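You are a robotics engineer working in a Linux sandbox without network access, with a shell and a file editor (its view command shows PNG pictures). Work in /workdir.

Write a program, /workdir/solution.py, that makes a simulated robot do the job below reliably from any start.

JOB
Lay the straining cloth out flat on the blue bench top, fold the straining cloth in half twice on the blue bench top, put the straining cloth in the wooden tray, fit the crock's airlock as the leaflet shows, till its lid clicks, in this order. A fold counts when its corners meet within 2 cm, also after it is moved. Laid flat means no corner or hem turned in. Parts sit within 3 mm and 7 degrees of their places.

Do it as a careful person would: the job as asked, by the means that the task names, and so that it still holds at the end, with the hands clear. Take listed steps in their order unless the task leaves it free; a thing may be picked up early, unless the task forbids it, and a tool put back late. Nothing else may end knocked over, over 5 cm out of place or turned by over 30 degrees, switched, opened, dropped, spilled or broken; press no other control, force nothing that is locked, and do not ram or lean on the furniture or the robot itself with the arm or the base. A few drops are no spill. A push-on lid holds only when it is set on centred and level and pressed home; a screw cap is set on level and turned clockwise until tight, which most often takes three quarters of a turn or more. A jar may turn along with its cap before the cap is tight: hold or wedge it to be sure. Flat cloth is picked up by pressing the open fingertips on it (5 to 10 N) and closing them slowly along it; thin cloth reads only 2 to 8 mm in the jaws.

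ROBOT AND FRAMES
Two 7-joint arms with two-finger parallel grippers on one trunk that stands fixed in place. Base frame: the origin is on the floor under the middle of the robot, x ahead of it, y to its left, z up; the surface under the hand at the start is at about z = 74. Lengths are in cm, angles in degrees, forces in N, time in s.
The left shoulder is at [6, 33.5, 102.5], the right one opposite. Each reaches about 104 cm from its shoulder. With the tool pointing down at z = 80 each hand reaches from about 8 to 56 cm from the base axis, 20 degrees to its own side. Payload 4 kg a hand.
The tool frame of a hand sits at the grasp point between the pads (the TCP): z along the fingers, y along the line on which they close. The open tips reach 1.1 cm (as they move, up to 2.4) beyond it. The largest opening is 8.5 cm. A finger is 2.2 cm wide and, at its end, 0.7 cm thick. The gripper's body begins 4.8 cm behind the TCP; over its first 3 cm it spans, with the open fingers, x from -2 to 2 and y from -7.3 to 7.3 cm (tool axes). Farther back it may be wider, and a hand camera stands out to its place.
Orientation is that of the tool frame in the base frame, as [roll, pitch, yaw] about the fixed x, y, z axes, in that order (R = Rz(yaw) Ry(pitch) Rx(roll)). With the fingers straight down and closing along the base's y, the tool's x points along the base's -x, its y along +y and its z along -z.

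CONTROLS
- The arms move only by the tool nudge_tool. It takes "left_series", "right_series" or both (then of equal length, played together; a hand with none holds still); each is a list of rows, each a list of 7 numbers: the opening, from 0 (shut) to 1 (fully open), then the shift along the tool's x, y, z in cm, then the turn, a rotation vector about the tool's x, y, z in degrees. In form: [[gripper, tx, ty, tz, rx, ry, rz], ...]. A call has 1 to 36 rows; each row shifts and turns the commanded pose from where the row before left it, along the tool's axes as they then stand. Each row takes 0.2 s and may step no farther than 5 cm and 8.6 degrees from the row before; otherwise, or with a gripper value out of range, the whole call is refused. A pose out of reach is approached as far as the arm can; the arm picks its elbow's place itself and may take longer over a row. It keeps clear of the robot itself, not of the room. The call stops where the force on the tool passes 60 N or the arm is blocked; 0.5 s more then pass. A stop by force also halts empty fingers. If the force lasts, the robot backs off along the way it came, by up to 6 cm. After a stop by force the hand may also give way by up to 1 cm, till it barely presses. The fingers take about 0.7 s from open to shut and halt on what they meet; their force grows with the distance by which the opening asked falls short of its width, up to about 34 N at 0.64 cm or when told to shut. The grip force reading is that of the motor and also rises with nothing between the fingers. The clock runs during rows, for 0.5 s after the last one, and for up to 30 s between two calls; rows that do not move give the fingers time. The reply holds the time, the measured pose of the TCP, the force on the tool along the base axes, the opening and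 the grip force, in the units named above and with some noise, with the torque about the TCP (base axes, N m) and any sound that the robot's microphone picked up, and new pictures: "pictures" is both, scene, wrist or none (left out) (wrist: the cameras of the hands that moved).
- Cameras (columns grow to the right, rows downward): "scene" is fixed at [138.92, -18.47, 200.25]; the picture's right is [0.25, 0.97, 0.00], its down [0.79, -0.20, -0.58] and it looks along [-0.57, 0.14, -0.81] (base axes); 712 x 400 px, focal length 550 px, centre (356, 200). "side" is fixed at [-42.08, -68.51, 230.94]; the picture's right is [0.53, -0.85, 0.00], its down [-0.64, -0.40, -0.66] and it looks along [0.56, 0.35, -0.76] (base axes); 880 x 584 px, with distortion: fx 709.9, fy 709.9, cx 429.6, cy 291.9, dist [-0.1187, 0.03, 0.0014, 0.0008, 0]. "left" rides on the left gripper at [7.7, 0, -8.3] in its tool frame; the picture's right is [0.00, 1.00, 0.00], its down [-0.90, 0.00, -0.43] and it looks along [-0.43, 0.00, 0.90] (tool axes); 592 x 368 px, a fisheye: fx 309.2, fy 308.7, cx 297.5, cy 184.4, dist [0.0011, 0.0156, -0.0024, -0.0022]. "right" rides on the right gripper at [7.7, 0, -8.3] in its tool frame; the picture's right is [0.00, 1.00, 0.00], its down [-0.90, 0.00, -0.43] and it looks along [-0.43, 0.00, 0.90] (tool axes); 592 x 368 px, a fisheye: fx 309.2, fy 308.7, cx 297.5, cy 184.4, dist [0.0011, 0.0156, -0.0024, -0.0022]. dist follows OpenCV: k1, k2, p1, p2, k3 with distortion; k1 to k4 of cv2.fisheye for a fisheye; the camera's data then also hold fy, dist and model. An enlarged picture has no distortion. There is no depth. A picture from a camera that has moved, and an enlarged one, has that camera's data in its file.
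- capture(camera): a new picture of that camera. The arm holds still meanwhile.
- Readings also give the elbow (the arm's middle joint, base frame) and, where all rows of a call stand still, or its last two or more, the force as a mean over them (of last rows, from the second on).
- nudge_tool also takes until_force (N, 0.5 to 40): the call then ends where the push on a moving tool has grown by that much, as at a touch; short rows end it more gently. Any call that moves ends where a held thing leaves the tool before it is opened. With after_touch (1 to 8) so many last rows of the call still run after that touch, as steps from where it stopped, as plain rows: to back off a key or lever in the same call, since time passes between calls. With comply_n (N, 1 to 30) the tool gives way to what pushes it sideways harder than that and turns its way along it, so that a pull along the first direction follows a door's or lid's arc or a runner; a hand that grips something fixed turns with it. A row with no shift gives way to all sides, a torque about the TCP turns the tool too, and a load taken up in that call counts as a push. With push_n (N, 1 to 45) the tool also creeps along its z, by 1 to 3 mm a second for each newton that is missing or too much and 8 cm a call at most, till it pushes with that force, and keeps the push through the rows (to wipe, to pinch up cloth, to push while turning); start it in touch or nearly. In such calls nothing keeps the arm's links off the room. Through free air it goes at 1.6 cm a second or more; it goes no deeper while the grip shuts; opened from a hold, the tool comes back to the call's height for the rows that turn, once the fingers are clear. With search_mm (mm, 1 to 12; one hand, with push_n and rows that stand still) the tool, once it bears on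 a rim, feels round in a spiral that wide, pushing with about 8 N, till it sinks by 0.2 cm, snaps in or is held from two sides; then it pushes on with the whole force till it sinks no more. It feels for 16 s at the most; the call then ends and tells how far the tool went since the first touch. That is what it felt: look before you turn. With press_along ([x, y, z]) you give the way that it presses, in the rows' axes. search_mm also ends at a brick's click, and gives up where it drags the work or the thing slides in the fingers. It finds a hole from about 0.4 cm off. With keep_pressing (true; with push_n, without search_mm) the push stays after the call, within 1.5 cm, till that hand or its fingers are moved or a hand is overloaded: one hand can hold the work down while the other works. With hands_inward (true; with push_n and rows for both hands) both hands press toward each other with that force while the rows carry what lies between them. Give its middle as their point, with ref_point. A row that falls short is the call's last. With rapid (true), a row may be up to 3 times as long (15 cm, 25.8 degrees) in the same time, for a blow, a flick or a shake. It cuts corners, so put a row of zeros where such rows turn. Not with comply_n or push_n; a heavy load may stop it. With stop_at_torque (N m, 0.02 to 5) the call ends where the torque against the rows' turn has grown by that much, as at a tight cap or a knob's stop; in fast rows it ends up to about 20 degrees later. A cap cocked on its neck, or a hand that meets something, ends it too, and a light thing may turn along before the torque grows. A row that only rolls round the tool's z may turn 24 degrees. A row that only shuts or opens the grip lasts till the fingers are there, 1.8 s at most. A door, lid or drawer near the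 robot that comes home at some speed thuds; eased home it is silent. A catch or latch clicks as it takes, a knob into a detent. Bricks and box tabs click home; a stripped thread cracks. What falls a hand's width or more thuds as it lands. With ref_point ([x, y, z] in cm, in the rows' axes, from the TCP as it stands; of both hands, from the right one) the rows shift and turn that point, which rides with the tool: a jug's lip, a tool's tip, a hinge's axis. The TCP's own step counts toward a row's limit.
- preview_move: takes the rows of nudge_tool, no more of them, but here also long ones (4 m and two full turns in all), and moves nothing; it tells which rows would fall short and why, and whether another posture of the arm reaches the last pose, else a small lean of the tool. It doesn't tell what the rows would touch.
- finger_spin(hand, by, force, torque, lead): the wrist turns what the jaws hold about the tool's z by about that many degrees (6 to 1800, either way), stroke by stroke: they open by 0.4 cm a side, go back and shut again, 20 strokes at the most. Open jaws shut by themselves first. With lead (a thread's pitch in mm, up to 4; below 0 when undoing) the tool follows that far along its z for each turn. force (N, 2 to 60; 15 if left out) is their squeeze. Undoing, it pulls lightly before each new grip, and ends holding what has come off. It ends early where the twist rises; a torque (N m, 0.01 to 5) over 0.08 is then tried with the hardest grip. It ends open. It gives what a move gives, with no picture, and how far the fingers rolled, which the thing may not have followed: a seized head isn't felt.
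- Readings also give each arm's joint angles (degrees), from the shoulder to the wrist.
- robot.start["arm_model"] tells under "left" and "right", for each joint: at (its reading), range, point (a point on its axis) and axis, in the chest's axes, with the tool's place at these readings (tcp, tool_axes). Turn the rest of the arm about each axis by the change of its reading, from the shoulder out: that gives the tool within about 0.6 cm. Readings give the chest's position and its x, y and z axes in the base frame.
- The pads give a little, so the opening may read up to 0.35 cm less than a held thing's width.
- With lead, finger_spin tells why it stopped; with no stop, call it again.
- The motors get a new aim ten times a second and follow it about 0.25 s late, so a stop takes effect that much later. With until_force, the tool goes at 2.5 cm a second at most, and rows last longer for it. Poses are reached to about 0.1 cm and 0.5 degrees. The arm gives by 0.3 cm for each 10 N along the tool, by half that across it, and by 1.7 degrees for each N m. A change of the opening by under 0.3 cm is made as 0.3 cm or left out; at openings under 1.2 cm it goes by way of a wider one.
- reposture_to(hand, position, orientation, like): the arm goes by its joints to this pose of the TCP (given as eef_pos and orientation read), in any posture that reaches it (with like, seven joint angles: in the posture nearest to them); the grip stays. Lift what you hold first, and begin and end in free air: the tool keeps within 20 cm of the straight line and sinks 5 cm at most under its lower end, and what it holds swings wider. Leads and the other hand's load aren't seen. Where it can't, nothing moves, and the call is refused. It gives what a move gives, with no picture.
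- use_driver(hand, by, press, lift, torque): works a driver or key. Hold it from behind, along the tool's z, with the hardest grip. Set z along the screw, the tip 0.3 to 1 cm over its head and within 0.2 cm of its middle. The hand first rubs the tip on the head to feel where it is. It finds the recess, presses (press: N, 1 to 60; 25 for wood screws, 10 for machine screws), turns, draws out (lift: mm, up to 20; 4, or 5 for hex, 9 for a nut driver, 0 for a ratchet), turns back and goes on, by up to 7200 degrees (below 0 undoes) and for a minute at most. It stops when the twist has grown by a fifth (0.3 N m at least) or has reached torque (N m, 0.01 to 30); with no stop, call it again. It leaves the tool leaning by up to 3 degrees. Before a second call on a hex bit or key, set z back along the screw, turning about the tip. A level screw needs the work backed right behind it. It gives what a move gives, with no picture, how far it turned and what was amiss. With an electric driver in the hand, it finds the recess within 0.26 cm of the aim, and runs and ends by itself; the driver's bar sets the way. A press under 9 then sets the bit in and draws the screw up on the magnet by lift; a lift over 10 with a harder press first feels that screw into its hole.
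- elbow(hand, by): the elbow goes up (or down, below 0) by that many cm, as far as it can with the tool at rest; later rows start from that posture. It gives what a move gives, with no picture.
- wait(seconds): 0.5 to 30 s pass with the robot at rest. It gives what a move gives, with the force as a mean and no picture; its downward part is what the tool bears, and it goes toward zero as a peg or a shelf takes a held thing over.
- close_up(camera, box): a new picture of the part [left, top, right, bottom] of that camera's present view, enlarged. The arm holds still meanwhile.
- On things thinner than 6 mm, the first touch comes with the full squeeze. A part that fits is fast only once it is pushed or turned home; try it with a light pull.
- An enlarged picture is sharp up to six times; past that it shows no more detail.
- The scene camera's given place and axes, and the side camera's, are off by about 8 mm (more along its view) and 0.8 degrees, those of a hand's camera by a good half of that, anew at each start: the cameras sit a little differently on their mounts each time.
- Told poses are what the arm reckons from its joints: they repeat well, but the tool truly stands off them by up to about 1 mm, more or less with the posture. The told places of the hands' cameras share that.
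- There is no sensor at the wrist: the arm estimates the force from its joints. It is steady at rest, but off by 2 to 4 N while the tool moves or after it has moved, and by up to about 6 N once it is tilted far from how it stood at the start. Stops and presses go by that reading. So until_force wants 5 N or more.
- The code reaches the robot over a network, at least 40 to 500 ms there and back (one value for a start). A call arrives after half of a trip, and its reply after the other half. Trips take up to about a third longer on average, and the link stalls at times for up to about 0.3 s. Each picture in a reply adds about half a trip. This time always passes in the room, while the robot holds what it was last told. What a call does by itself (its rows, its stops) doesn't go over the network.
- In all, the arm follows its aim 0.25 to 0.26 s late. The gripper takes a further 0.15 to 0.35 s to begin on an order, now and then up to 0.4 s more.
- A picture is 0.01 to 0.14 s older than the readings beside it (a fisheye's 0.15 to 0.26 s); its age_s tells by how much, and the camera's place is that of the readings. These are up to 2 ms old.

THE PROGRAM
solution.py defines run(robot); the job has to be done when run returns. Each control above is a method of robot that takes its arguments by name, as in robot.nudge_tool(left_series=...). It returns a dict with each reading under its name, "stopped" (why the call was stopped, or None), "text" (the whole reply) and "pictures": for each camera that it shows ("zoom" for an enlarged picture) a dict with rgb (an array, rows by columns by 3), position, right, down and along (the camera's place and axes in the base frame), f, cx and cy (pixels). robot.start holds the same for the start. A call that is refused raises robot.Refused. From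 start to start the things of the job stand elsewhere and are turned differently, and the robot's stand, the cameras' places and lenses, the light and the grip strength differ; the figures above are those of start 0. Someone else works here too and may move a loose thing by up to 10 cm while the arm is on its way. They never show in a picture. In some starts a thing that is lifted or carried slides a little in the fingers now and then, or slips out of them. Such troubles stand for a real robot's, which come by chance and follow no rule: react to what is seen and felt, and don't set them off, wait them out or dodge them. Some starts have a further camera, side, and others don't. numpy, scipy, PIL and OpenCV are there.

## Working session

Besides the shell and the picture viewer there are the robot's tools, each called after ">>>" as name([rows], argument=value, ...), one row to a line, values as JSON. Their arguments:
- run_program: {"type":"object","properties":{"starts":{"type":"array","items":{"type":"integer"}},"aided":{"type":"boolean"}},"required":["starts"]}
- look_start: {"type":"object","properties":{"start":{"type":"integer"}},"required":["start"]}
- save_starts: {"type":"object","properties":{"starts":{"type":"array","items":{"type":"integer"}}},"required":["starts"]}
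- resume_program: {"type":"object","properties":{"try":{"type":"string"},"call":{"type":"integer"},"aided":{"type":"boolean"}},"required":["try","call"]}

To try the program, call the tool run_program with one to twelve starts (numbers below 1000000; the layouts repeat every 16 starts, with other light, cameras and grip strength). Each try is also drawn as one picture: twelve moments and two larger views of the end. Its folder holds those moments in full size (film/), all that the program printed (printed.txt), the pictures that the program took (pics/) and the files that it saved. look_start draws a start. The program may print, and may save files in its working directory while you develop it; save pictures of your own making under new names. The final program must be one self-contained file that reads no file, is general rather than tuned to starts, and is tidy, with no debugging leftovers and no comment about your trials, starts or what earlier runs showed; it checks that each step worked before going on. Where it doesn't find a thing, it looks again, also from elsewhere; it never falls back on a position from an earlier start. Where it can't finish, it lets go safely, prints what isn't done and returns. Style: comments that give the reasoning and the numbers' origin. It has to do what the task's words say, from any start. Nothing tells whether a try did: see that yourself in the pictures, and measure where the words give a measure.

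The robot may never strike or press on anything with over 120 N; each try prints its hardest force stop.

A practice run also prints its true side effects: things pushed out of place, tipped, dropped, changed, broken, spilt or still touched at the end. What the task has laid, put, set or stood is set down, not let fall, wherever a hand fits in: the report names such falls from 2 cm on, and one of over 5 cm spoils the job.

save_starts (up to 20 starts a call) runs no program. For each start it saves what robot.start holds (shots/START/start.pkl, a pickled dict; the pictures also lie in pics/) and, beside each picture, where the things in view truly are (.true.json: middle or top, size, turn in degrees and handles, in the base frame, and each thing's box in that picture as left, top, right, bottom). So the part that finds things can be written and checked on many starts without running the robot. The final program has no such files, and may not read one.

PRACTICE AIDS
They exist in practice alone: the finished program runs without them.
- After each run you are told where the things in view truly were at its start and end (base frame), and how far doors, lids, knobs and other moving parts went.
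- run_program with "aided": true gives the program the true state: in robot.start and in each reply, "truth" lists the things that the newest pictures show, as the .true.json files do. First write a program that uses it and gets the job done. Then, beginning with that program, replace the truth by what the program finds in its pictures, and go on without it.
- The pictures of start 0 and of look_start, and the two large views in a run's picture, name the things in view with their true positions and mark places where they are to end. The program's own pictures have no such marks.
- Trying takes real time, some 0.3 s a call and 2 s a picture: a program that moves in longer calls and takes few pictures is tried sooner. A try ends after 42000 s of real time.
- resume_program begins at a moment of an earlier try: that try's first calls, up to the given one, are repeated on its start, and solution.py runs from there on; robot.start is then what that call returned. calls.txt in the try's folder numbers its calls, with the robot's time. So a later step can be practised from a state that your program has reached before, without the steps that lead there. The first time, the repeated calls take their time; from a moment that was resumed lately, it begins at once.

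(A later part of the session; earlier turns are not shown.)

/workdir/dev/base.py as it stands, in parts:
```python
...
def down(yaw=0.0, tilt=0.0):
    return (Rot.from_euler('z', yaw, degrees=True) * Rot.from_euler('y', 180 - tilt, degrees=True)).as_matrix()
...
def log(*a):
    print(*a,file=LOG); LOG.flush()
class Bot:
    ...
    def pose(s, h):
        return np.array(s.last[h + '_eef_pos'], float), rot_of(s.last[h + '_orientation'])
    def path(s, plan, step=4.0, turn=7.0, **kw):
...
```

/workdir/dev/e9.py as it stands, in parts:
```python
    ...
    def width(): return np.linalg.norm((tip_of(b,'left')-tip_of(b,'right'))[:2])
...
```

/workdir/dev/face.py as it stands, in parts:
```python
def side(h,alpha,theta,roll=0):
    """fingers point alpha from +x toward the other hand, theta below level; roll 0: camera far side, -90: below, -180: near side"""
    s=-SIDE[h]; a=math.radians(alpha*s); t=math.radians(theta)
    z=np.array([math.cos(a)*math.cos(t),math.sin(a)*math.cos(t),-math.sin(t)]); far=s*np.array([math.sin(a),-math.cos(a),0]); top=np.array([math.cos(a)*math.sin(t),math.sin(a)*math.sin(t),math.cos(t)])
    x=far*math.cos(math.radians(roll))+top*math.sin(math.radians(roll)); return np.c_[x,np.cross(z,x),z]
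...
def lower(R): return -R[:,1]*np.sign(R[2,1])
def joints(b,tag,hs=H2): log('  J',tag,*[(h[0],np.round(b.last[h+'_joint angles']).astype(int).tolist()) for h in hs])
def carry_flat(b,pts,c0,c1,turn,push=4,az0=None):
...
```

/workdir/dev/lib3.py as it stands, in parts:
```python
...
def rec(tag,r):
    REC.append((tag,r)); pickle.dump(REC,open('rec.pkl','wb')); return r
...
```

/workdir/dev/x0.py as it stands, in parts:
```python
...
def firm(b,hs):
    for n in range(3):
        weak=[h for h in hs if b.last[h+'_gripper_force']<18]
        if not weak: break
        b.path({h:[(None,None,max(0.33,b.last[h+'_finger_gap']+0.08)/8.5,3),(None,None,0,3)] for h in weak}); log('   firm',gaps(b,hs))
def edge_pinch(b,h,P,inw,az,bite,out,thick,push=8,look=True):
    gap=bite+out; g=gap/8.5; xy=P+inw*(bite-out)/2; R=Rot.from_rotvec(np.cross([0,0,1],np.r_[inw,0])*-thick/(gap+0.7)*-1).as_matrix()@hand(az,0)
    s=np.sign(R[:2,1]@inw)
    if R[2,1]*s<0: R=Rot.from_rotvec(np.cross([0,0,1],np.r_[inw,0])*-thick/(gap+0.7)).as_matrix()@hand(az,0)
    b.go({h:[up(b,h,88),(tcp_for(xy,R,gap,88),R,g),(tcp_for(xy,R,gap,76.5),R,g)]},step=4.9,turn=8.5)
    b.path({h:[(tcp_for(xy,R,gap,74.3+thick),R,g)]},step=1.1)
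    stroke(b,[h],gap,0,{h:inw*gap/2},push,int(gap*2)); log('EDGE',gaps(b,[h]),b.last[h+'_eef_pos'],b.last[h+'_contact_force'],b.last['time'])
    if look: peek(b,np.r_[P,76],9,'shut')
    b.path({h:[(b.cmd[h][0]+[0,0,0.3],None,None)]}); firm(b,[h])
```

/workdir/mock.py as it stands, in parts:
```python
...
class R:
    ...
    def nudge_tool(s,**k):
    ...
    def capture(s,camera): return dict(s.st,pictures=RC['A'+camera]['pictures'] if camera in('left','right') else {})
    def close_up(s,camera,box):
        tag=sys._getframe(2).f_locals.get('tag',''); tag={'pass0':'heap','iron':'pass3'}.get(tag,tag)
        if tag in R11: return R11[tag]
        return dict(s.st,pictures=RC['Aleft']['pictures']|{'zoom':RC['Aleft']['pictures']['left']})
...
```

View /workdir/v/a.png

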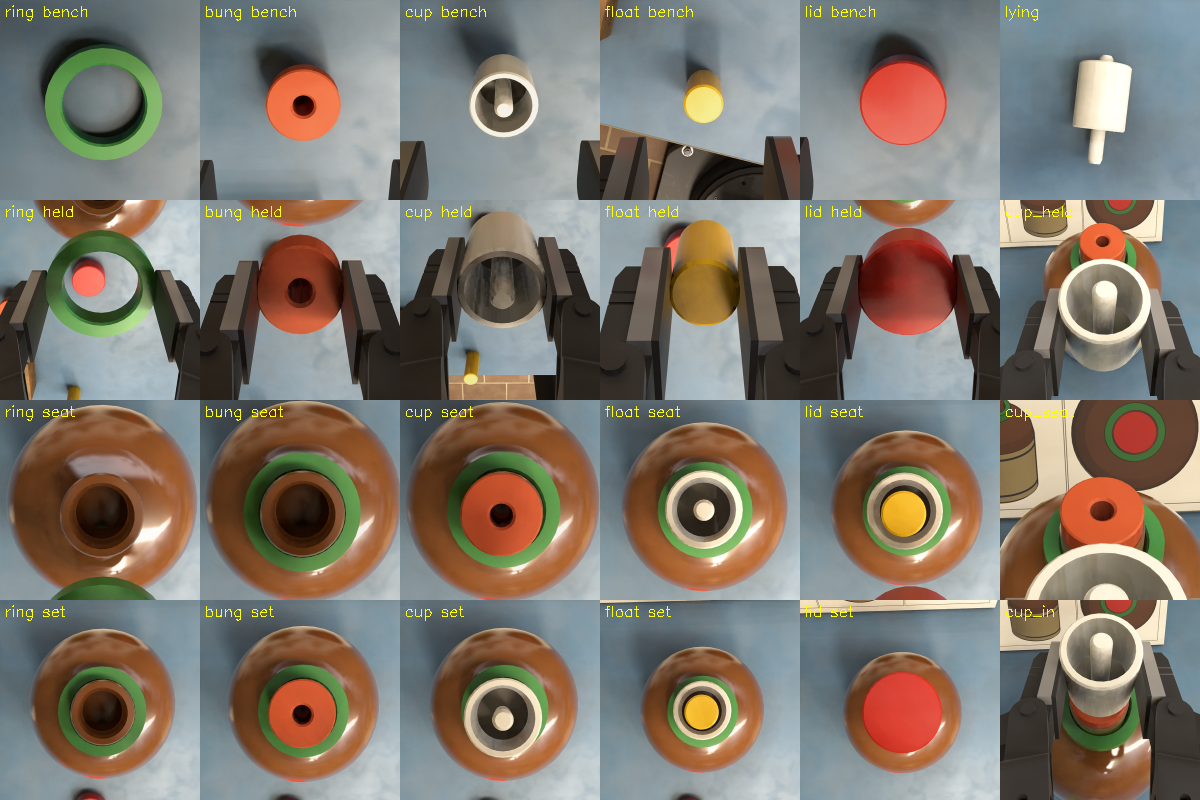

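```bash
cd /workdir; python3 - <<'E'
import pickle,numpy as np
R=dict(pickle.load(open('runs/012_start9/rec.pkl','rb')))
from scipy.spatial.transform import Rotation as Rot
for k in ('ring_bench','ring_seat','cup_held'):
    r=R[k]; p=r['pictures']['zoom']; M=Rot.from_euler('xyz',r['left_orientation'],degrees=True).as_matrix()
    print(k,(M.T@(p['position']-np.array(r['left_eef_pos']))).round(2),(M.T@p['along']).round(3),p['f'],p['cx'],p['cy'],p['rgb'].shape)
for k in ('cal0left','cal1left','cal3left','cal0right'):
    r=R[k]; h=k[4:]; p=r['pictures'][h]; M=Rot.from_euler('xyz',r[h+'_orientation'],degrees=True).as_matrix()
    print(k,(M.T@(p['position']-np.array(r[h+'_eef_pos']))).round(2),(M.T@p['along']).round(3))
print(R['lid_in']['text'])
E
cat > src/a_geom.py <<'E'
"""Lay the straining cloth flat, fold it twice, put it in the tray, then fit the crock's airlock.

Everything is found with the two hand cameras. Lengths are in cm, angles in degrees, forces in N, all in the
base frame. "Near" and "far" are as the robot sees them.
"""
import math
from collections import namedtuple

import cv2
import numpy as np
from scipy import ndimage as ndi
from scipy.cluster.hierarchy import fcluster, linkage
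from scipy.optimize import least_squares, minimize
from scipy.spatial.transform import Rotation as Rot

HANDS = ('left', 'right')
SIDE = {'left': 1, 'right': -1}
AHEAD, LEFT, UP = np.eye(3)

# From the robot's description.
TOP = 74.0                              # the bench top
OPEN = 8.5                              # largest opening
TIP = 2.4                               # shut fingertips beyond the tool point
FINGER_HALF, FINGER_THICK = 1.1, 0.7
CAMERA = np.array([7.7, 0, -8.3])       # hand camera in the tool frame
CAMERA_TILT = 25.5                      # its axis against the fingers
# From the arm model: the wrist lies 31 cm behind the tool point, and the elbow's range keeps it between 24 and
# 73.5 cm from the shoulder. A few cm are kept in hand at either end.
WRIST, NEAREST, FARTHEST = 31.0, 29.0, 69.0


class Trouble(Exception):
    """A step did not do what it should."""


# ------------------------------------------------------------------------------------------------ geometry

def unit(v):
    v = np.asarray(v, float)
    return v / (np.linalg.norm(v) + 1e-9)


def distance(a, b):
    return np.linalg.norm(np.asarray(a) - np.asarray(b), axis=-1)


def heading(angle):
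    return np.array([math.cos(math.radians(angle)), math.sin(math.radians(angle))])


def angle_of(v):
    return math.degrees(math.atan2(v[1], v[0]))


def wrap(angle, period=360):
    return (angle + period / 2) % period - period / 2


def across(v):
    """v turned a quarter to the left."""
    return np.array([-v[1], v[0]])


def turned(axis, angle):
    return Rot.from_rotvec(unit(axis) * angle, degrees=True).as_matrix()


def spun(points, angle):
    return np.asarray(points) @ turned(UP, angle)[:2, :2].T


def angle_between(R0, R1):
    return math.degrees(Rot.from_matrix(R0.T @ R1).magnitude())


def grid(reach, step):
    """Offsets that fill a square."""
    line = np.arange(-reach, reach + step / 2, step)
    return np.stack(np.meshgrid(line, line), -1).reshape(-1, 2)


# ---------------------------------------------------------------------------------------------- hand poses

# A waypoint: tool point, tool axes, opening and least number of rows. None keeps what there is.
Way = namedtuple('Way', 'p R gap rows', defaults=(None, None, None, 1))


def shoulder(hand):
    return np.array([6, 33.5 * SIDE[hand], 102.5])


def downward(azimuth=0.0, lean=0.0):
    """Fingers down, the camera toward the azimuth, and the fingers leaning that way too."""
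    return turned(UP, azimuth) @ turned(LEFT, -lean) @ np.diag([1.0, -1, -1])


def sideways(hand, dip, roll=0.0, toe=0.0):
    """Fingers toward the other hand, dip below level and toe toward the far side.

    At roll 0 the pads face up and down and the camera is on the far side; rolling to -180 takes it round
    underneath, the way that the edge of a cloth turns as it is folded away from the robot.
    """
    s = SIDE[hand]
    return turned(UP, s * toe) @ turned(AHEAD, s * (dip - 90)) @ downward(-s * roll)


def swing_and_roll(hand, R):
    """R as a swing of the fingers from straight down and a roll about them, which follows the last joint."""
    axis = np.cross(-UP, R[:, 2])
    swing = unit(axis) * math.degrees(math.atan2(np.linalg.norm(axis), -R[2, 2]))
    azimuth = angle_of(Rot.from_rotvec(-swing, degrees=True).apply(R[:, 0]))
    return np.r_[swing, wrap(-SIDE[hand] * azimuth + 22) - 22]


def from_swing_and_roll(hand, turn):
    return Rot.from_rotvec(turn[:3], degrees=True).as_matrix() @ downward(-SIDE[hand] * turn[3])


def tip_length(gap):
    """The fingers move on a linkage: 2.4 cm beyond the tool point when shut, 1.1 when open."""
    return np.interp(gap, [0, 2.6, 4.24, 6.45, OPEN], [TIP, 2.38, 2.22, 1.79, 1.09])


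def tip_at(tip, R, gap=None, rows=1):
    """The waypoint at which the fingers, when shut, end at tip."""
    return Way(np.asarray(tip, float) - TIP * R[:, 2], R, gap, rows)


def above(xy, height, R, gap=0.0):
    """The waypoint with the middle of the fingertips over xy and their lowest edge so high over the bench."""
    lowest = FINGER_HALF * abs(R[2, 0]) + (gap / 2 + FINGER_THICK) * abs(R[2, 1])
    return Way(np.r_[xy, TOP + height + lowest] - tip_length(gap) * R[:, 2], R, gap)


def touching(xy, height, R, gap=0.0):
    """As above, but with that end of leaning fingertips over xy which touches first."""
    return above(xy + R[:2, 0] * FINGER_HALF * np.clip(R[2, 0] / 0.1, -1, 1), height, R, gap)


def strain(hand, way):
    """By how many cm the arm would have to stretch or fold too far."""
    span = distance(way.p - WRIST * way.R[:, 2], shoulder(hand))
    return max(0.0, span - FARTHEST, NEAREST - span)


def within_reach(hand, tip, R, axis=None):
    """R, leaned away from or toward the shoulder as little as it takes to reach tip."""
    if axis is None:
        axis = np.cross(UP, np.asarray(tip) - shoulder(hand))
    leaned = (turned(axis, lean) @ R for lean in sorted(range(-56, 31, 2), key=abs))
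    return min(leaned, key=lambda Q: strain(hand, tip_at(tip, Q)))


def hand_balls(way):
    """Centres and radii of balls that cover fingers, linkage, body, wrist and cameras."""
    gap = way.gap or 0.0
    tip = tip_length(gap)
    finger = [(gap / 2 + 0.3, tip - 0.8, 1.1), (gap / 2 + 0.6, tip - 2.5, 1.3), (gap / 2 + 1.3, tip - 4.5, 1.7),
              (3.6 + gap * 0.2, -5.0, 2.0), (3.6 + gap * 0.2, -7.0, 2.1)]
    balls = np.array([(0, s * y, z, r) for s in (1, -1) for y, z, r in finger]
                     + [(0, 0, -9, 4.0), (0, 0, -13, 4.5), (0, 0, -18, 4.7), (0, 0, -24, 4.7), (0, 0, -30, 5.0),
                        (8.2, 0, -9.0, 2.6), (5.5, 2.5, -15.5, 2.6), (5.5, -2.5, -15.5, 2.6)])
    return way.p + balls[:, :3] @ way.R.T, balls[:, 3]


def clearance(way, posts):
    """Least gap between a hand and upright cylinders (x, y, radius, top)."""
    centres, radii = hand_balls(way)
    least = 99.0
    for x, y, radius, top in posts:
        beside, over = distance(centres[:, :2], (x, y)) - radius, centres[:, 2] - top
        gaps = np.where((beside > 0) & (over > 0), np.hypot(beside, over), np.maximum(beside, over))
        least = min(least, (gaps - radii).min())
    return least


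def hands_apart(one, other):
    (a, ra), (b, rb) = hand_balls(one), hand_balls(other)
    return (distance(a[:, None], b[None]) - ra[:, None] - rb[None]).min()


E
cat > src/b_arms.py <<'E'
# -------------------------------------------------------------------------------------------------- motion

class Arms:
    """Turns waypoints in the base frame into the rows of nudge_tool, and keeps track of what was commanded."""

    # Above the crock and out of the other hand's way, with the upper arm leaning forward: where it stands
    # upright, the shoulder's joints line up and swing.
    REST = {hand: Way(np.array([49.0, 31 * SIDE[hand], 102]), downward(), OPEN) for hand in HANDS}

    def __init__(self, robot):
        self.robot, self.last = robot, robot.start
        self.opening = {hand: min(OPEN, self.gap(hand)) for hand in HANDS}
        self.p, self.R, self.turn = {}, {}, {}
        for hand in HANDS:
            self.aim_from(hand, *self.pose(hand), roll=self.joints(hand)[6])

    def pose(self, hand):
        R = Rot.from_euler('xyz', self.last[hand + '_orientation'], degrees=True).as_matrix()
        return np.array(self.last[hand + '_eef_pos'], float), R

    def joints(self, hand):
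        return np.array(self.last[hand + '_joint angles'], float)

    def gap(self, hand):
        return self.last[hand + '_finger_gap']

    def tip(self, hand):
        return self.p[hand] + TIP * self.R[hand][:, 2]

    def aim_from(self, hand, p, R, roll=None):
        """Take p and R as the commanded pose, with the roll that is nearest to the one so far."""
        turn = swing_and_roll(hand, R)
        roll = self.turn[hand][3] if roll is None else roll
        turn[3] = roll + wrap(turn[3] - roll)
        self.p[hand], self.R[hand], self.turn[hand] = p, R, turn

    def shifted(self, hand, by, gap=None, rows=1):
        return Way(self.p[hand] + by, None, gap, rows)

    def raised(self, hand, z):
        return self.shifted(hand, UP * max(0.0, z - self.p[hand][2]))

    def rows_to(self, ways, step):
        """Rows that take each hand straight to its waypoint, all hands arriving together."""
        ends, count = {}, 1
        for hand, way in ways.items():
            p = self.p[hand] if way.p is None else way.p
            turn = self.turn[hand] if way.R is None else swing_and_roll(hand, way.R)
            angle = distance(turn, self.turn[hand])     # never less than the true angle; a row may turn 8.6
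            count = max(count, way.rows, math.ceil(distance(p, self.p[hand]) / step), math.ceil(angle / 8.3))
            ends[hand] = (self.p[hand], p, self.turn[hand], turn)
        rows = {hand: [] for hand in ways}
        for hand, (p0, p1, turn0, turn1) in ends.items():
            if ways[hand].gap is not None:
                self.opening[hand] = float(np.clip(ways[hand].gap, 0, OPEN))
            for k in np.arange(1, count + 1) / count:
                R = from_swing_and_roll(hand, turn0 + (turn1 - turn0) * k)
                rotation = Rot.from_matrix(self.R[hand].T @ R).as_rotvec(degrees=True)
                row = np.r_[self.opening[hand] / OPEN, self.R[hand].T @ (p1 - p0) / count, rotation]
                rows[hand].append(row.tolist())
                self.R[hand] = R
            self.p[hand], self.turn[hand] = p1, turn1
        return rows

    def play(self, plan, step=4.8, **options):
        """Play a list of waypoints for each hand. Returns why the call was stopped, if it was."""
        rows = {hand: [] for hand in plan}
        for ways in zip(*plan.values()):
            for hand, more in self.rows_to(dict(zip(plan, ways)), step).items():
                rows[hand] += more
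        count = len(next(iter(rows.values())))
        size = math.ceil(count / math.ceil(count / 36))
        for first in range(0, count, size):
            series = {hand + '_series': rows[hand][first:first + size] for hand in plan}
            self.last = self.robot.nudge_tool(**series, **options)
            if self.last['stopped']:
                break
        if self.last['stopped'] or 'push_n' in options:
            for hand in plan:
                p, R = self.pose(hand)
                # Along the tool the arm gives 0.3 cm for 10 N, and the pads a little more.
                give = 0.04 * (R[:, 2] @ self.last[hand + '_contact_force']) if 'push_n' in options else 0.0
                steady = angle_between(R, self.R[hand]) < 3
                self.aim_from(hand, p - give * R[:, 2], self.R[hand] if steady else R,
                              roll=None if steady else self.joints(hand)[6] - 40)
        return self.last['stopped']

    def go(self, plan, step=4.8, within=0.6):
        """A move through free air, checked against the readings and corrected."""
        stopped = self.play(plan, step)
        aims = {hand: Way(self.p[hand], self.R[hand]) for hand in plan}
        for attempt in range(4):
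            if stopped:
                raise Trouble('a move was stopped: ' + stopped[:80])
            errors = {hand: max(distance(self.pose(hand)[0], aim.p),
                                angle_between(self.pose(hand)[1], aim.R) * within / 1.5)
                      for hand, aim in aims.items()}
            off = [hand for hand in plan if errors[hand] > within]
            if not off:
                return
            if attempt == 3:
                break
            if attempt:                                 # the first time, the arm may just be late
                for hand in off:
                    self.aim_from(hand, *self.pose(hand))
            stopped = self.play({hand: [aims[hand]] for hand in off}, min(step, 3))
        for hand in off:
            self.aim_from(hand, *self.pose(hand))
        if max(errors.values()) > 1.5:
            raise Trouble('the %s hand did not get where it should' % off[0])

    def straighten(self, hand):
        """If shoulder or wrist have wandered into another posture, go back to elbow up and wrist bent down."""
        q = self.joints(hand)
        if q[1] > 0 and q[5] > 0 and abs(q[2]) < 50 and abs(q[4]) < 80:
            return
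        rest = self.REST[hand]
        orientation = Rot.from_matrix(rest.R).as_euler('xyz', degrees=True)
        try:
            self.last = self.robot.reposture_to(hand=hand, position=rest.p.tolist(), orientation=orientation.tolist(),
                                                like=[0, 20, 0, 85, 0, 75, 0])
        except self.robot.Refused:
            return
        self.aim_from(hand, *self.pose(hand), roll=0)

    def rest(self, hands=HANDS):
        self.play({hand: [self.raised(hand, 98), self.REST[hand]] for hand in hands})
        for hand in hands:
            self.straighten(hand)
        self.go({hand: [self.REST[hand]] for hand in hands})

    def squeeze(self, hands):
        """On thin cloth the fingers often halt with a weak grip; easing them and shutting again gives the full one."""
        for _ in range(3):
            weak = [hand for hand in hands if self.last[hand + '_gripper_force'] < 18]
            if weak:
                self.play({hand: [Way(gap=max(0.33, self.gap(hand) + 0.08), rows=3), Way(gap=0, rows=3)]
                           for hand in weak})


E
cat > src/c_see.py <<'E'
# ------------------------------------------------------------------------------------------------- cameras

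class Picture:
    """A picture with its camera, which is moved by the mount's error (shift and turn in the tool frame)."""

    def __init__(self, data, tool=np.eye(3), error=np.zeros(6)):
        self.data, self.rgb = data, data['rgb']
        self.position = np.asarray(data['position']) + tool @ error[:3]
        axes = np.c_[data['right'], data['down'], data['along']]
        self.axes = Rot.from_rotvec(tool @ error[3:], degrees=True).as_matrix() @ axes

    def project(self, points):
        x, y, z = np.moveaxis((np.asarray(points) - self.position) @ self.axes, -1, 0)
        data = self.data
        if data.get('model') == 'fisheye':
            radius = np.hypot(x, y) + 1e-9
            angle = np.arctan2(radius, z)
            scale = angle * (1 + sum(k * angle ** (2 * n + 2) for n, k in enumerate(data['dist']))) / radius
        else:
            scale = 1 / np.maximum(z, 1e-3)
        return np.stack([data['cx'] + data['f'] * x * scale, data['cy'] + data.get('fy', data['f']) * y * scale], -1)

    def on_level(self, points, z):
        """Where points seem to lie if they are taken to be at the height z."""
        rays = np.asarray(points) - self.position
        return self.position[:2] + rays[..., :2] * (z - self.position[2]) / rays[..., 2:]


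def sample(image, rows, columns):
    return ndi.map_coordinates(image, [rows, columns], order=1, mode='nearest')


def mount_error(data, p, R):
    """The error of a hand camera's told place, from where the pads of the open fingers show in its picture.

    Work is done close to the fingers, and there this leaves less than 1 mm.
    """
    # Outline of a pad in the tool frame: outer front edge, tip, inner edge of the tip, inner back edge. The
    # tip's front corner is rounded, so the outline runs a quarter of a cm inside the pad's full width.
    corners = np.array([(0.84, 5.11, 0.35), (0.84, 5.11, 1.05), (0.84, 4.26, 1.05), (-1.1, 4.26, 1.05),
                        (-1.1, 4.26, -2.5)])
    points, ahead = [], []
    for s in (1, -1):
        for a, b, count in zip(corners * (1, s, 1), corners[1:] * (1, s, 1), (4, 6, 12, 16)):
            points += [a + (b - a) * k for k in np.linspace(0.2, 0.8, count)]
            ahead += [unit(b - a) * 0.05 * s] * count
    points = p + np.array(points) @ R.T
    told = Picture(data)
    along = told.project(points + np.array(ahead) @ R.T) - told.project(points)
    outward = np.c_[-along[:, 1], along[:, 0]] / np.linalg.norm(along, axis=1)[:, None]
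    light = cv2.GaussianBlur(data['rgb'].max(2).astype(np.float32) + 15, (0, 0), 0.8)

    def brightening(image, pixels, width):
        outer, inner = pixels + outward * width, pixels - outward * width
        return sample(image, outer[..., 1], outer[..., 0]) - sample(image, inner[..., 1], inner[..., 0])

    # A coarse search over shifts of three times the stated error, then a fit to the edges themselves.
    best, error = -1, None
    for depth in np.arange(-1.6, 1.61, 0.2):
        shifts = np.c_[grid(1.3, 0.07), np.full(len(grid(1.3, 0.07)), depth)] @ told.axes.T
        scores = np.clip(brightening(np.log(light), told.project(points - shifts[:, None]), 2.5), -0.3, 0.4).mean(1)
        if scores.max() > best:
            best, error = scores.max(), np.r_[R.T @ shifts[scores.argmax()], 0, 0, 0]
    for reach in (4, 3):
        pixels = Picture(data, R, error).project(points)
        steps = np.arange(-reach, reach + 0.01, 0.1)
        rise = brightening(light, pixels + steps[:, None, None] * outward, 0.7)
        edges, clear = pixels + steps[rise.argmax(0), None] * outward, rise.max(0) > 8

        def misfit(e):
            off = ((Picture(data, R, e).project(points) - edges) * outward).sum(1)
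            return np.r_[off * clear, e / 0.33]         # the mounts are good to about 0.33 cm and degrees an axis

        error = least_squares(misfit, error, loss='soft_l1').x
    return error


def disk(radius):
    return cv2.getStructuringElement(cv2.MORPH_ELLIPSE, (2 * round(radius) + 1,) * 2)


def largest(mask):
    labels, count = ndi.label(mask)
    return labels == 1 + np.bincount(labels[mask]).argmax() - 1 if count else mask


class Plan:
    """A picture seen from straight above, as if everything in it lay at the height z."""

    def __init__(self, picture, centre, half, z=TOP, density=10):
        self.picture, self.z, self.density = picture, z, density
        self.origin = np.asarray(centre[:2], float) - half
        rows, columns = (np.ones(2) * half * 2 * density).astype(int)
        self.points = self.place(np.stack(np.mgrid[:rows, :columns], -1))
        pixels = picture.project(np.dstack([self.points, np.full((rows, columns), z)])).astype(np.float32)
        self.rgb = cv2.remap(picture.rgb, pixels[..., 0], pixels[..., 1], cv2.INTER_LINEAR,
                             borderMode=cv2.BORDER_REPLICATE)
        self.seen = ((pixels > 1) & (pixels < np.array(picture.rgb.shape[1::-1]) - 2)).all(2)
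        # Colours are log ratios, which shade doesn't change, and the bench's blue takes out the camera's cast:
        # against white it has 0.28 more blue and 0.18 more green than red.
        light = np.log(cv2.GaussianBlur(self.rgb.astype(np.float32), (0, 0), 0.8) + 3)
        ratios = light[..., :1] - light[..., [2, 1]]
        blue = (ratios[..., 0] < -0.12) & self.seen
        cast = np.median(ratios[blue], 0) + (0.28, 0.18) if blue.mean() > 0.05 else (0, 0)
        self.warm, self.red = np.moveaxis(ratios - cast, -1, 0)
        self.hue, self.strength = np.degrees(np.arctan2(self.red, self.warm)), np.hypot(self.red, self.warm)
        self.light = light.max(2) - (np.median(light.max(2)[blue]) if blue.any() else light.mean())

    def place(self, cells):
        return self.origin + np.asarray(cells) / self.density

    def at(self, layer, points):
        cells = (np.asarray(points) - self.origin) * self.density
        return sample(layer.astype(np.float32), cells[..., 0], cells[..., 1])

    def coloured(self, hues, least):
        return (self.hue > hues[0]) & (self.hue < hues[1]) & (self.strength > least) & self.seen

    def bench(self):
        return (self.warm < -0.08) & (self.red > -0.42) & (self.light > -0.8) & self.seen

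    def morph(self, mask, operation, radius):
        return cv2.morphologyEx(mask.astype(np.uint8), operation, disk(radius * self.density)) > 0

    def rim(self, mask):
        contours = cv2.findContours(mask.astype(np.uint8), cv2.RETR_EXTERNAL, cv2.CHAIN_APPROX_NONE)[0]
        return self.place(max(contours, key=len)[:, 0, ::-1])

    def hidden_by(self, posts):
        """What upright cylinders (x, y, radius, top) cover in this view."""
        mask = np.zeros(self.seen.shape, np.uint8)
        for x, y, radius, top in posts:
            rings = [np.r_[(x, y) + radius * heading(a), z] for a in range(0, 360, 30) for z in (TOP, top)]
            cells = (self.picture.on_level(rings, self.z) - self.origin) * self.density
            cv2.fillConvexPoly(mask, cv2.convexHull(cells[:, ::-1].round().astype(np.int32)), 1)
        return mask > 0


class Eyes:
    """The two hand cameras."""

    def __init__(self, arms):
        self.arms = arms
        self.error = {hand: np.zeros(6) for hand in HANDS}
        self.plain = {hand: [] for hand in HANDS}       # whole pictures with the fingers wide open

    def viewpoint(self, hand, position, azimuth=0.0, lean=CAMERA_TILT):
        """The waypoint that puts the camera at position, or as near to it as the arm reaches."""
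        R = downward(azimuth, lean)
        p = np.asarray(position, float) - R @ CAMERA
        inward = unit((shoulder(hand) - p + WRIST * R[:, 2]) * (1, 1, 0))
        return min((Way(p + inward * k, R, OPEN) for k in range(25)), key=lambda way: strain(hand, way))

    def corrected(self, hand, data, R=None):
        return Picture(data, self.arms.pose(hand)[1] if R is None else R, self.error[hand])

    def whole(self, hand):
        self.arms.last = self.arms.robot.capture(camera=hand)
        data = self.arms.last['pictures'][hand]
        if self.arms.gap(hand) > OPEN - 0.1:
            self.plain[hand].append((data, *self.arms.pose(hand)))
        return self.corrected(hand, data)

    def calibrate(self, hand):
        """The fingers stay put from picture to picture while the background changes, so the mean shows them best."""
        data, p, R = self.plain[hand][-1]
        mean = np.mean([each['rgb'] for each, _, _ in self.plain[hand]], 0)
        self.error[hand] = mount_error(dict(data, rgb=mean), p, R)

    def enlarged(self, hand, centre, half):
        """An enlarged picture of the level square around centre."""
        p, R = self.arms.pose(hand)
        data, p0, R0 = self.plain[hand][0]
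        view = Picture(data, R0, self.error[hand])      # an earlier view, and the square moved as the hand was since
        square = np.asarray(centre) + np.c_[grid(half, half), np.zeros(9)]
        pixels = view.project(p0 + (square - p) @ R @ R0.T)
        size = np.array(data['rgb'].shape[1::-1])
        low = np.clip(pixels.min(0), 0, size - 40)
        box = np.r_[low, np.clip(pixels.max(0), low + 40, size)].astype(int)
        self.arms.last = self.arms.robot.close_up(camera=hand, box=box.tolist())
        return self.corrected(hand, self.arms.last['pictures']['zoom'])


E
sed -i 's/    return labels == 1 + np.bincount(labels\[mask\]).argmax() - 1 if count else mask/    return labels == np.bincount(labels[mask]).argmax() if count else mask/' src/c_see.py
```

```text
Traceback (most recent call last):
  File "<stdin>", line 5, in <module>
KeyError: 'left_orientation'
```

```bash
cd /workdir; ls -la . src dev runs | head -120; wc -l src/*.py dev/*.py
```

```text
.:
total 108
drwxr-xr-x  9 agent agent  4096 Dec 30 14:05 .
drwxr-xr-x 22 root  root   4096 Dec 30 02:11 ..
-rw-r--r--  1 agent agent  1159 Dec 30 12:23 chk.py
drwxr-xr-x  2 agent agent  4096 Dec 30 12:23 dev
-rw-r--r--  1 agent agent  2845 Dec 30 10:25 kin.py
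-rw-r--r--  1 agent agent     0 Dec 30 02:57 log.txt
-rw-r--r--  1 agent agent   111 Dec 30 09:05 mk.sh
-rw-r--r--  1 agent agent  2141 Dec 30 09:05 mock.py
-rw-r--r--  1 agent agent   816 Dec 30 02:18 mont.py
drwxr-xr-x  2 agent agent  4096 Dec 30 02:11 pics
drwxr-xr-x 56 agent agent  4096 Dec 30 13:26 runs
drwxr-xr-x 18 agent agent  4096 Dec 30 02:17 shots
-rw-r--r--  1 agent agent   902 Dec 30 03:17 show.py
-rw-r--r--  1 agent agent 31120 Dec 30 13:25 solution.py
drwxr-xr-x  2 agent agent  4096 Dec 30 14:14 src
drwxr-xr-x  3 agent agent  4096 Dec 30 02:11 start0
-rw-r--r--  1 agent agent   438 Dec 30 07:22 sum7.py
-rw-r--r--  1 agent agent  1317 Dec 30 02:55 t1.py
-rw-r--r--  1 agent agent  1583 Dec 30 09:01 t2.py
-rw-r--r--  1 agent agent  1174 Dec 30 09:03 t3.py
drwxr-xr-x  2 agent agent  4096 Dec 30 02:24 v

dev:
total 128
drwxr-xr-x 2 agent agent  4096 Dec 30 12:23 .
drwxr-xr-x 9 agent agent  4096 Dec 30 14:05 ..
-rw-r--r-- 1 agent agent  9732 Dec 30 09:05 air.py
-rw-r--r-- 1 agent agent  7353 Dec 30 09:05 base.py
-rw-r--r-- 1 agent agent  2508 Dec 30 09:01 cal.py
-rw-r--r-- 1 agent agent  1003 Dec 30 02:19 e1.py
-rw-r--r-- 1 agent agent  2120 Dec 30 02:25 e2.py
-rw-r--r-- 1 agent agent   664 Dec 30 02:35 e3.py
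-rw-r--r-- 1 agent agent  1694 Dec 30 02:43 e4.py
-rw-r--r-- 1 agent agent  6979 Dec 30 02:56 e5.py
-rw-r--r-- 1 agent agent  1631 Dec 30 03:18 e6.py
-rw-r--r-- 1 agent agent  2260 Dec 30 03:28 e7.py
-rw-r--r-- 1 agent agent 10129 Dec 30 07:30 e8.py
-rw-r--r-- 1 agent agent  9729 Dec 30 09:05 e9.py
-rw-r--r-- 1 agent agent  3468 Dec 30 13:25 face.py
-rw-r--r-- 1 agent agent  6194 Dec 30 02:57 lib2.py
-rw-r--r-- 1 agent agent  7400 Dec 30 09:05 lib3.py
-rw-r--r-- 1 agent agent   401 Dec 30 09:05 main.py
-rw-r--r-- 1 agent agent  1350 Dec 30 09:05 sheet.py
-rw-r--r-- 1 agent agent  1497 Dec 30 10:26 x0.py
-rw-r--r-- 1 agent agent  1073 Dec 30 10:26 x1.py
-rw-r--r-- 1 agent agent  1350 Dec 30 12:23 x2.py

runs:
total 224
drwxr-xr-x 56 agent agent 4096 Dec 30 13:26 .
drwxr-xr-x  9 agent agent 4096 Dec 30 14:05 ..
drwxr-xr-x  4 agent agent 4096 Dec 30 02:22 002_start0
drwxr-xr-x  4 agent agent 4096 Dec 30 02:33 003_start2
drwxr-xr-x  4 agent agent 4096 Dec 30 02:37 004_start0
drwxr-xr-x  4 agent agent 4096 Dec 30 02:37 004_start12
drwxr-xr-x  4 agent agent 4096 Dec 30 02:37 004_start14
drwxr-xr-x  4 agent agent 4096 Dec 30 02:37 004_start3
drwxr-xr-x  4 agent agent 4096 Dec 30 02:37 004_start7
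drwxr-xr-x  4 agent agent 4096 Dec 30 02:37 004_start9
drwxr-xr-x  4 agent agent 4096 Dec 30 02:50 005_start10
drwxr-xr-x  4 agent agent 4096 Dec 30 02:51 005_start12
drwxr-xr-x  4 agent agent 4096 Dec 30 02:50 005_start2
drwxr-xr-x  4 agent agent 4096 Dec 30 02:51 005_start8
drwxr-xr-x  4 agent agent 4096 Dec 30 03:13 006_start0
drwxr-xr-x  4 agent agent 4096 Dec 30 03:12 006_start1
drwxr-xr-x  4 agent agent 4096 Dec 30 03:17 006_start12
drwxr-xr-x  4 agent agent 4096 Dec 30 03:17 006_start14
drwxr-xr-x  4 agent agent 4096 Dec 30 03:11 006_start2
drwxr-xr-x  4 agent agent 4096 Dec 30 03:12 006_start3
drwxr-xr-x  4 agent agent 4096 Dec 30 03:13 006_start4
drwxr-xr-x  4 agent agent 4096 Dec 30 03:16 006_start5
drwxr-xr-x  4 agent agent 4096 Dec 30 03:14 006_start6
drwxr-xr-x  4 agent agent 4096 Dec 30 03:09 006_start7
drwxr-xr-x  4 agent agent 4096 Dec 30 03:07 006_start8
drwxr-xr-x  4 agent agent 4096 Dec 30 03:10 006_start9
drwxr-xr-x  4 agent agent 4096 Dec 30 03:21 007_start9
drwxr-xr-x  4 agent agent 4096 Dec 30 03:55 008_start10
drwxr-xr-x  4 agent agent 4096 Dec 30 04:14 009_start2
drwxr-xr-x  4 agent agent 4096 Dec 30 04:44 010_start12
drwxr-xr-x  4 agent agent 4096 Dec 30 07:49 011_start0
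drwxr-xr-x  4 agent agent 4096 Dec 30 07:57 011_start1
drwxr-xr-x  4 agent agent 4096 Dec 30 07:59 011_start10
drwxr-xr-x  4 agent agent 4096 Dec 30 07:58 011_start11
drwxr-xr-x  4 agent agent 4096 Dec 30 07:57 011_start14
drwxr-xr-x  4 agent agent 4096 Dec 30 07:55 011_start2
drwxr-xr-x  4 agent agent 4096 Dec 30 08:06 011_start3
drwxr-xr-x  4 agent agent 4096 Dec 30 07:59 011_start4
drwxr-xr-x  4 agent agent 4096 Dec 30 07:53 011_start5
drwxr-xr-x  4 agent agent 4096 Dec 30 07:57 011_start6
drwxr-xr-x  4 agent agent 4096 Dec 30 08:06 011_start7
drwxr-xr-x  4 agent agent 4096 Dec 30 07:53 011_start8
drwxr-xr-x  4 agent agent 4096 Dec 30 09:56 012_start0
drwxr-xr-x  4 agent agent 4096 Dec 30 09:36 012_start1
drwxr-xr-x  4 agent agent 4096 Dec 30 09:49 012_start11
drwxr-xr-x  4 agent agent 4096 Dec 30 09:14 012_start13
drwxr-xr-x  4 agent agent 4096 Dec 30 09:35 012_start14
drwxr-xr-x  4 agent agent 4096 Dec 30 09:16 012_start2
drwxr-xr-x  4 agent agent 4096 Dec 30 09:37 012_start3
drwxr-xr-x  4 agent agent 4096 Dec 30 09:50 012_start4
drwxr-xr-x  4 agent agent 4096 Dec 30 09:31 012_start5
drwxr-xr-x  4 agent agent 4096 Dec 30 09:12 012_start7
drwxr-xr-x  4 agent agent 4096 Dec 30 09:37 012_start8
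drwxr-xr-x  4 agent agent 4096 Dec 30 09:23 012_start9
drwxr-xr-x  4 agent agent 4096 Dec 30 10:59 013_start3
drwxr-xr-x  4 agent agent 4096 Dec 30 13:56 014_start3

src:
total 36
drwxr-xr-x 2 agent agent 4096 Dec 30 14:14 .
drwxr-xr-x 9 agent agent 4096 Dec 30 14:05 ..
-rw-r--r-- 1 agent agent 6772 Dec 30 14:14 a_geom.py
-rw-r--r-- 1 agent agent 7005 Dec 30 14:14 b_arms.py
-rw-r--r-- 1 agent agent 9405 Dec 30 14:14 c_see.py
   181 src/a_geom.py
   140 src/b_arms.py
   183 src/c_see.py
   109 dev/air.py
   134 dev/base.py
    37 dev/cal.py
    23 dev/e1.py
    35 dev/e2.py
    14 dev/e3.py
    27 dev/e4.py
   110 dev/e5.py
    24 dev/e6.py
    33 dev/e7.py
   139 dev/e8.py
   119 dev/e9.py
    43 dev/face.py
   114 dev/lib2.py
   127 dev/lib3.py
     7 dev/main.py
    21 dev/sheet.py
    21 dev/x0.py
    13 dev/x1.py
    16 dev/x2.py
  1670 total
```

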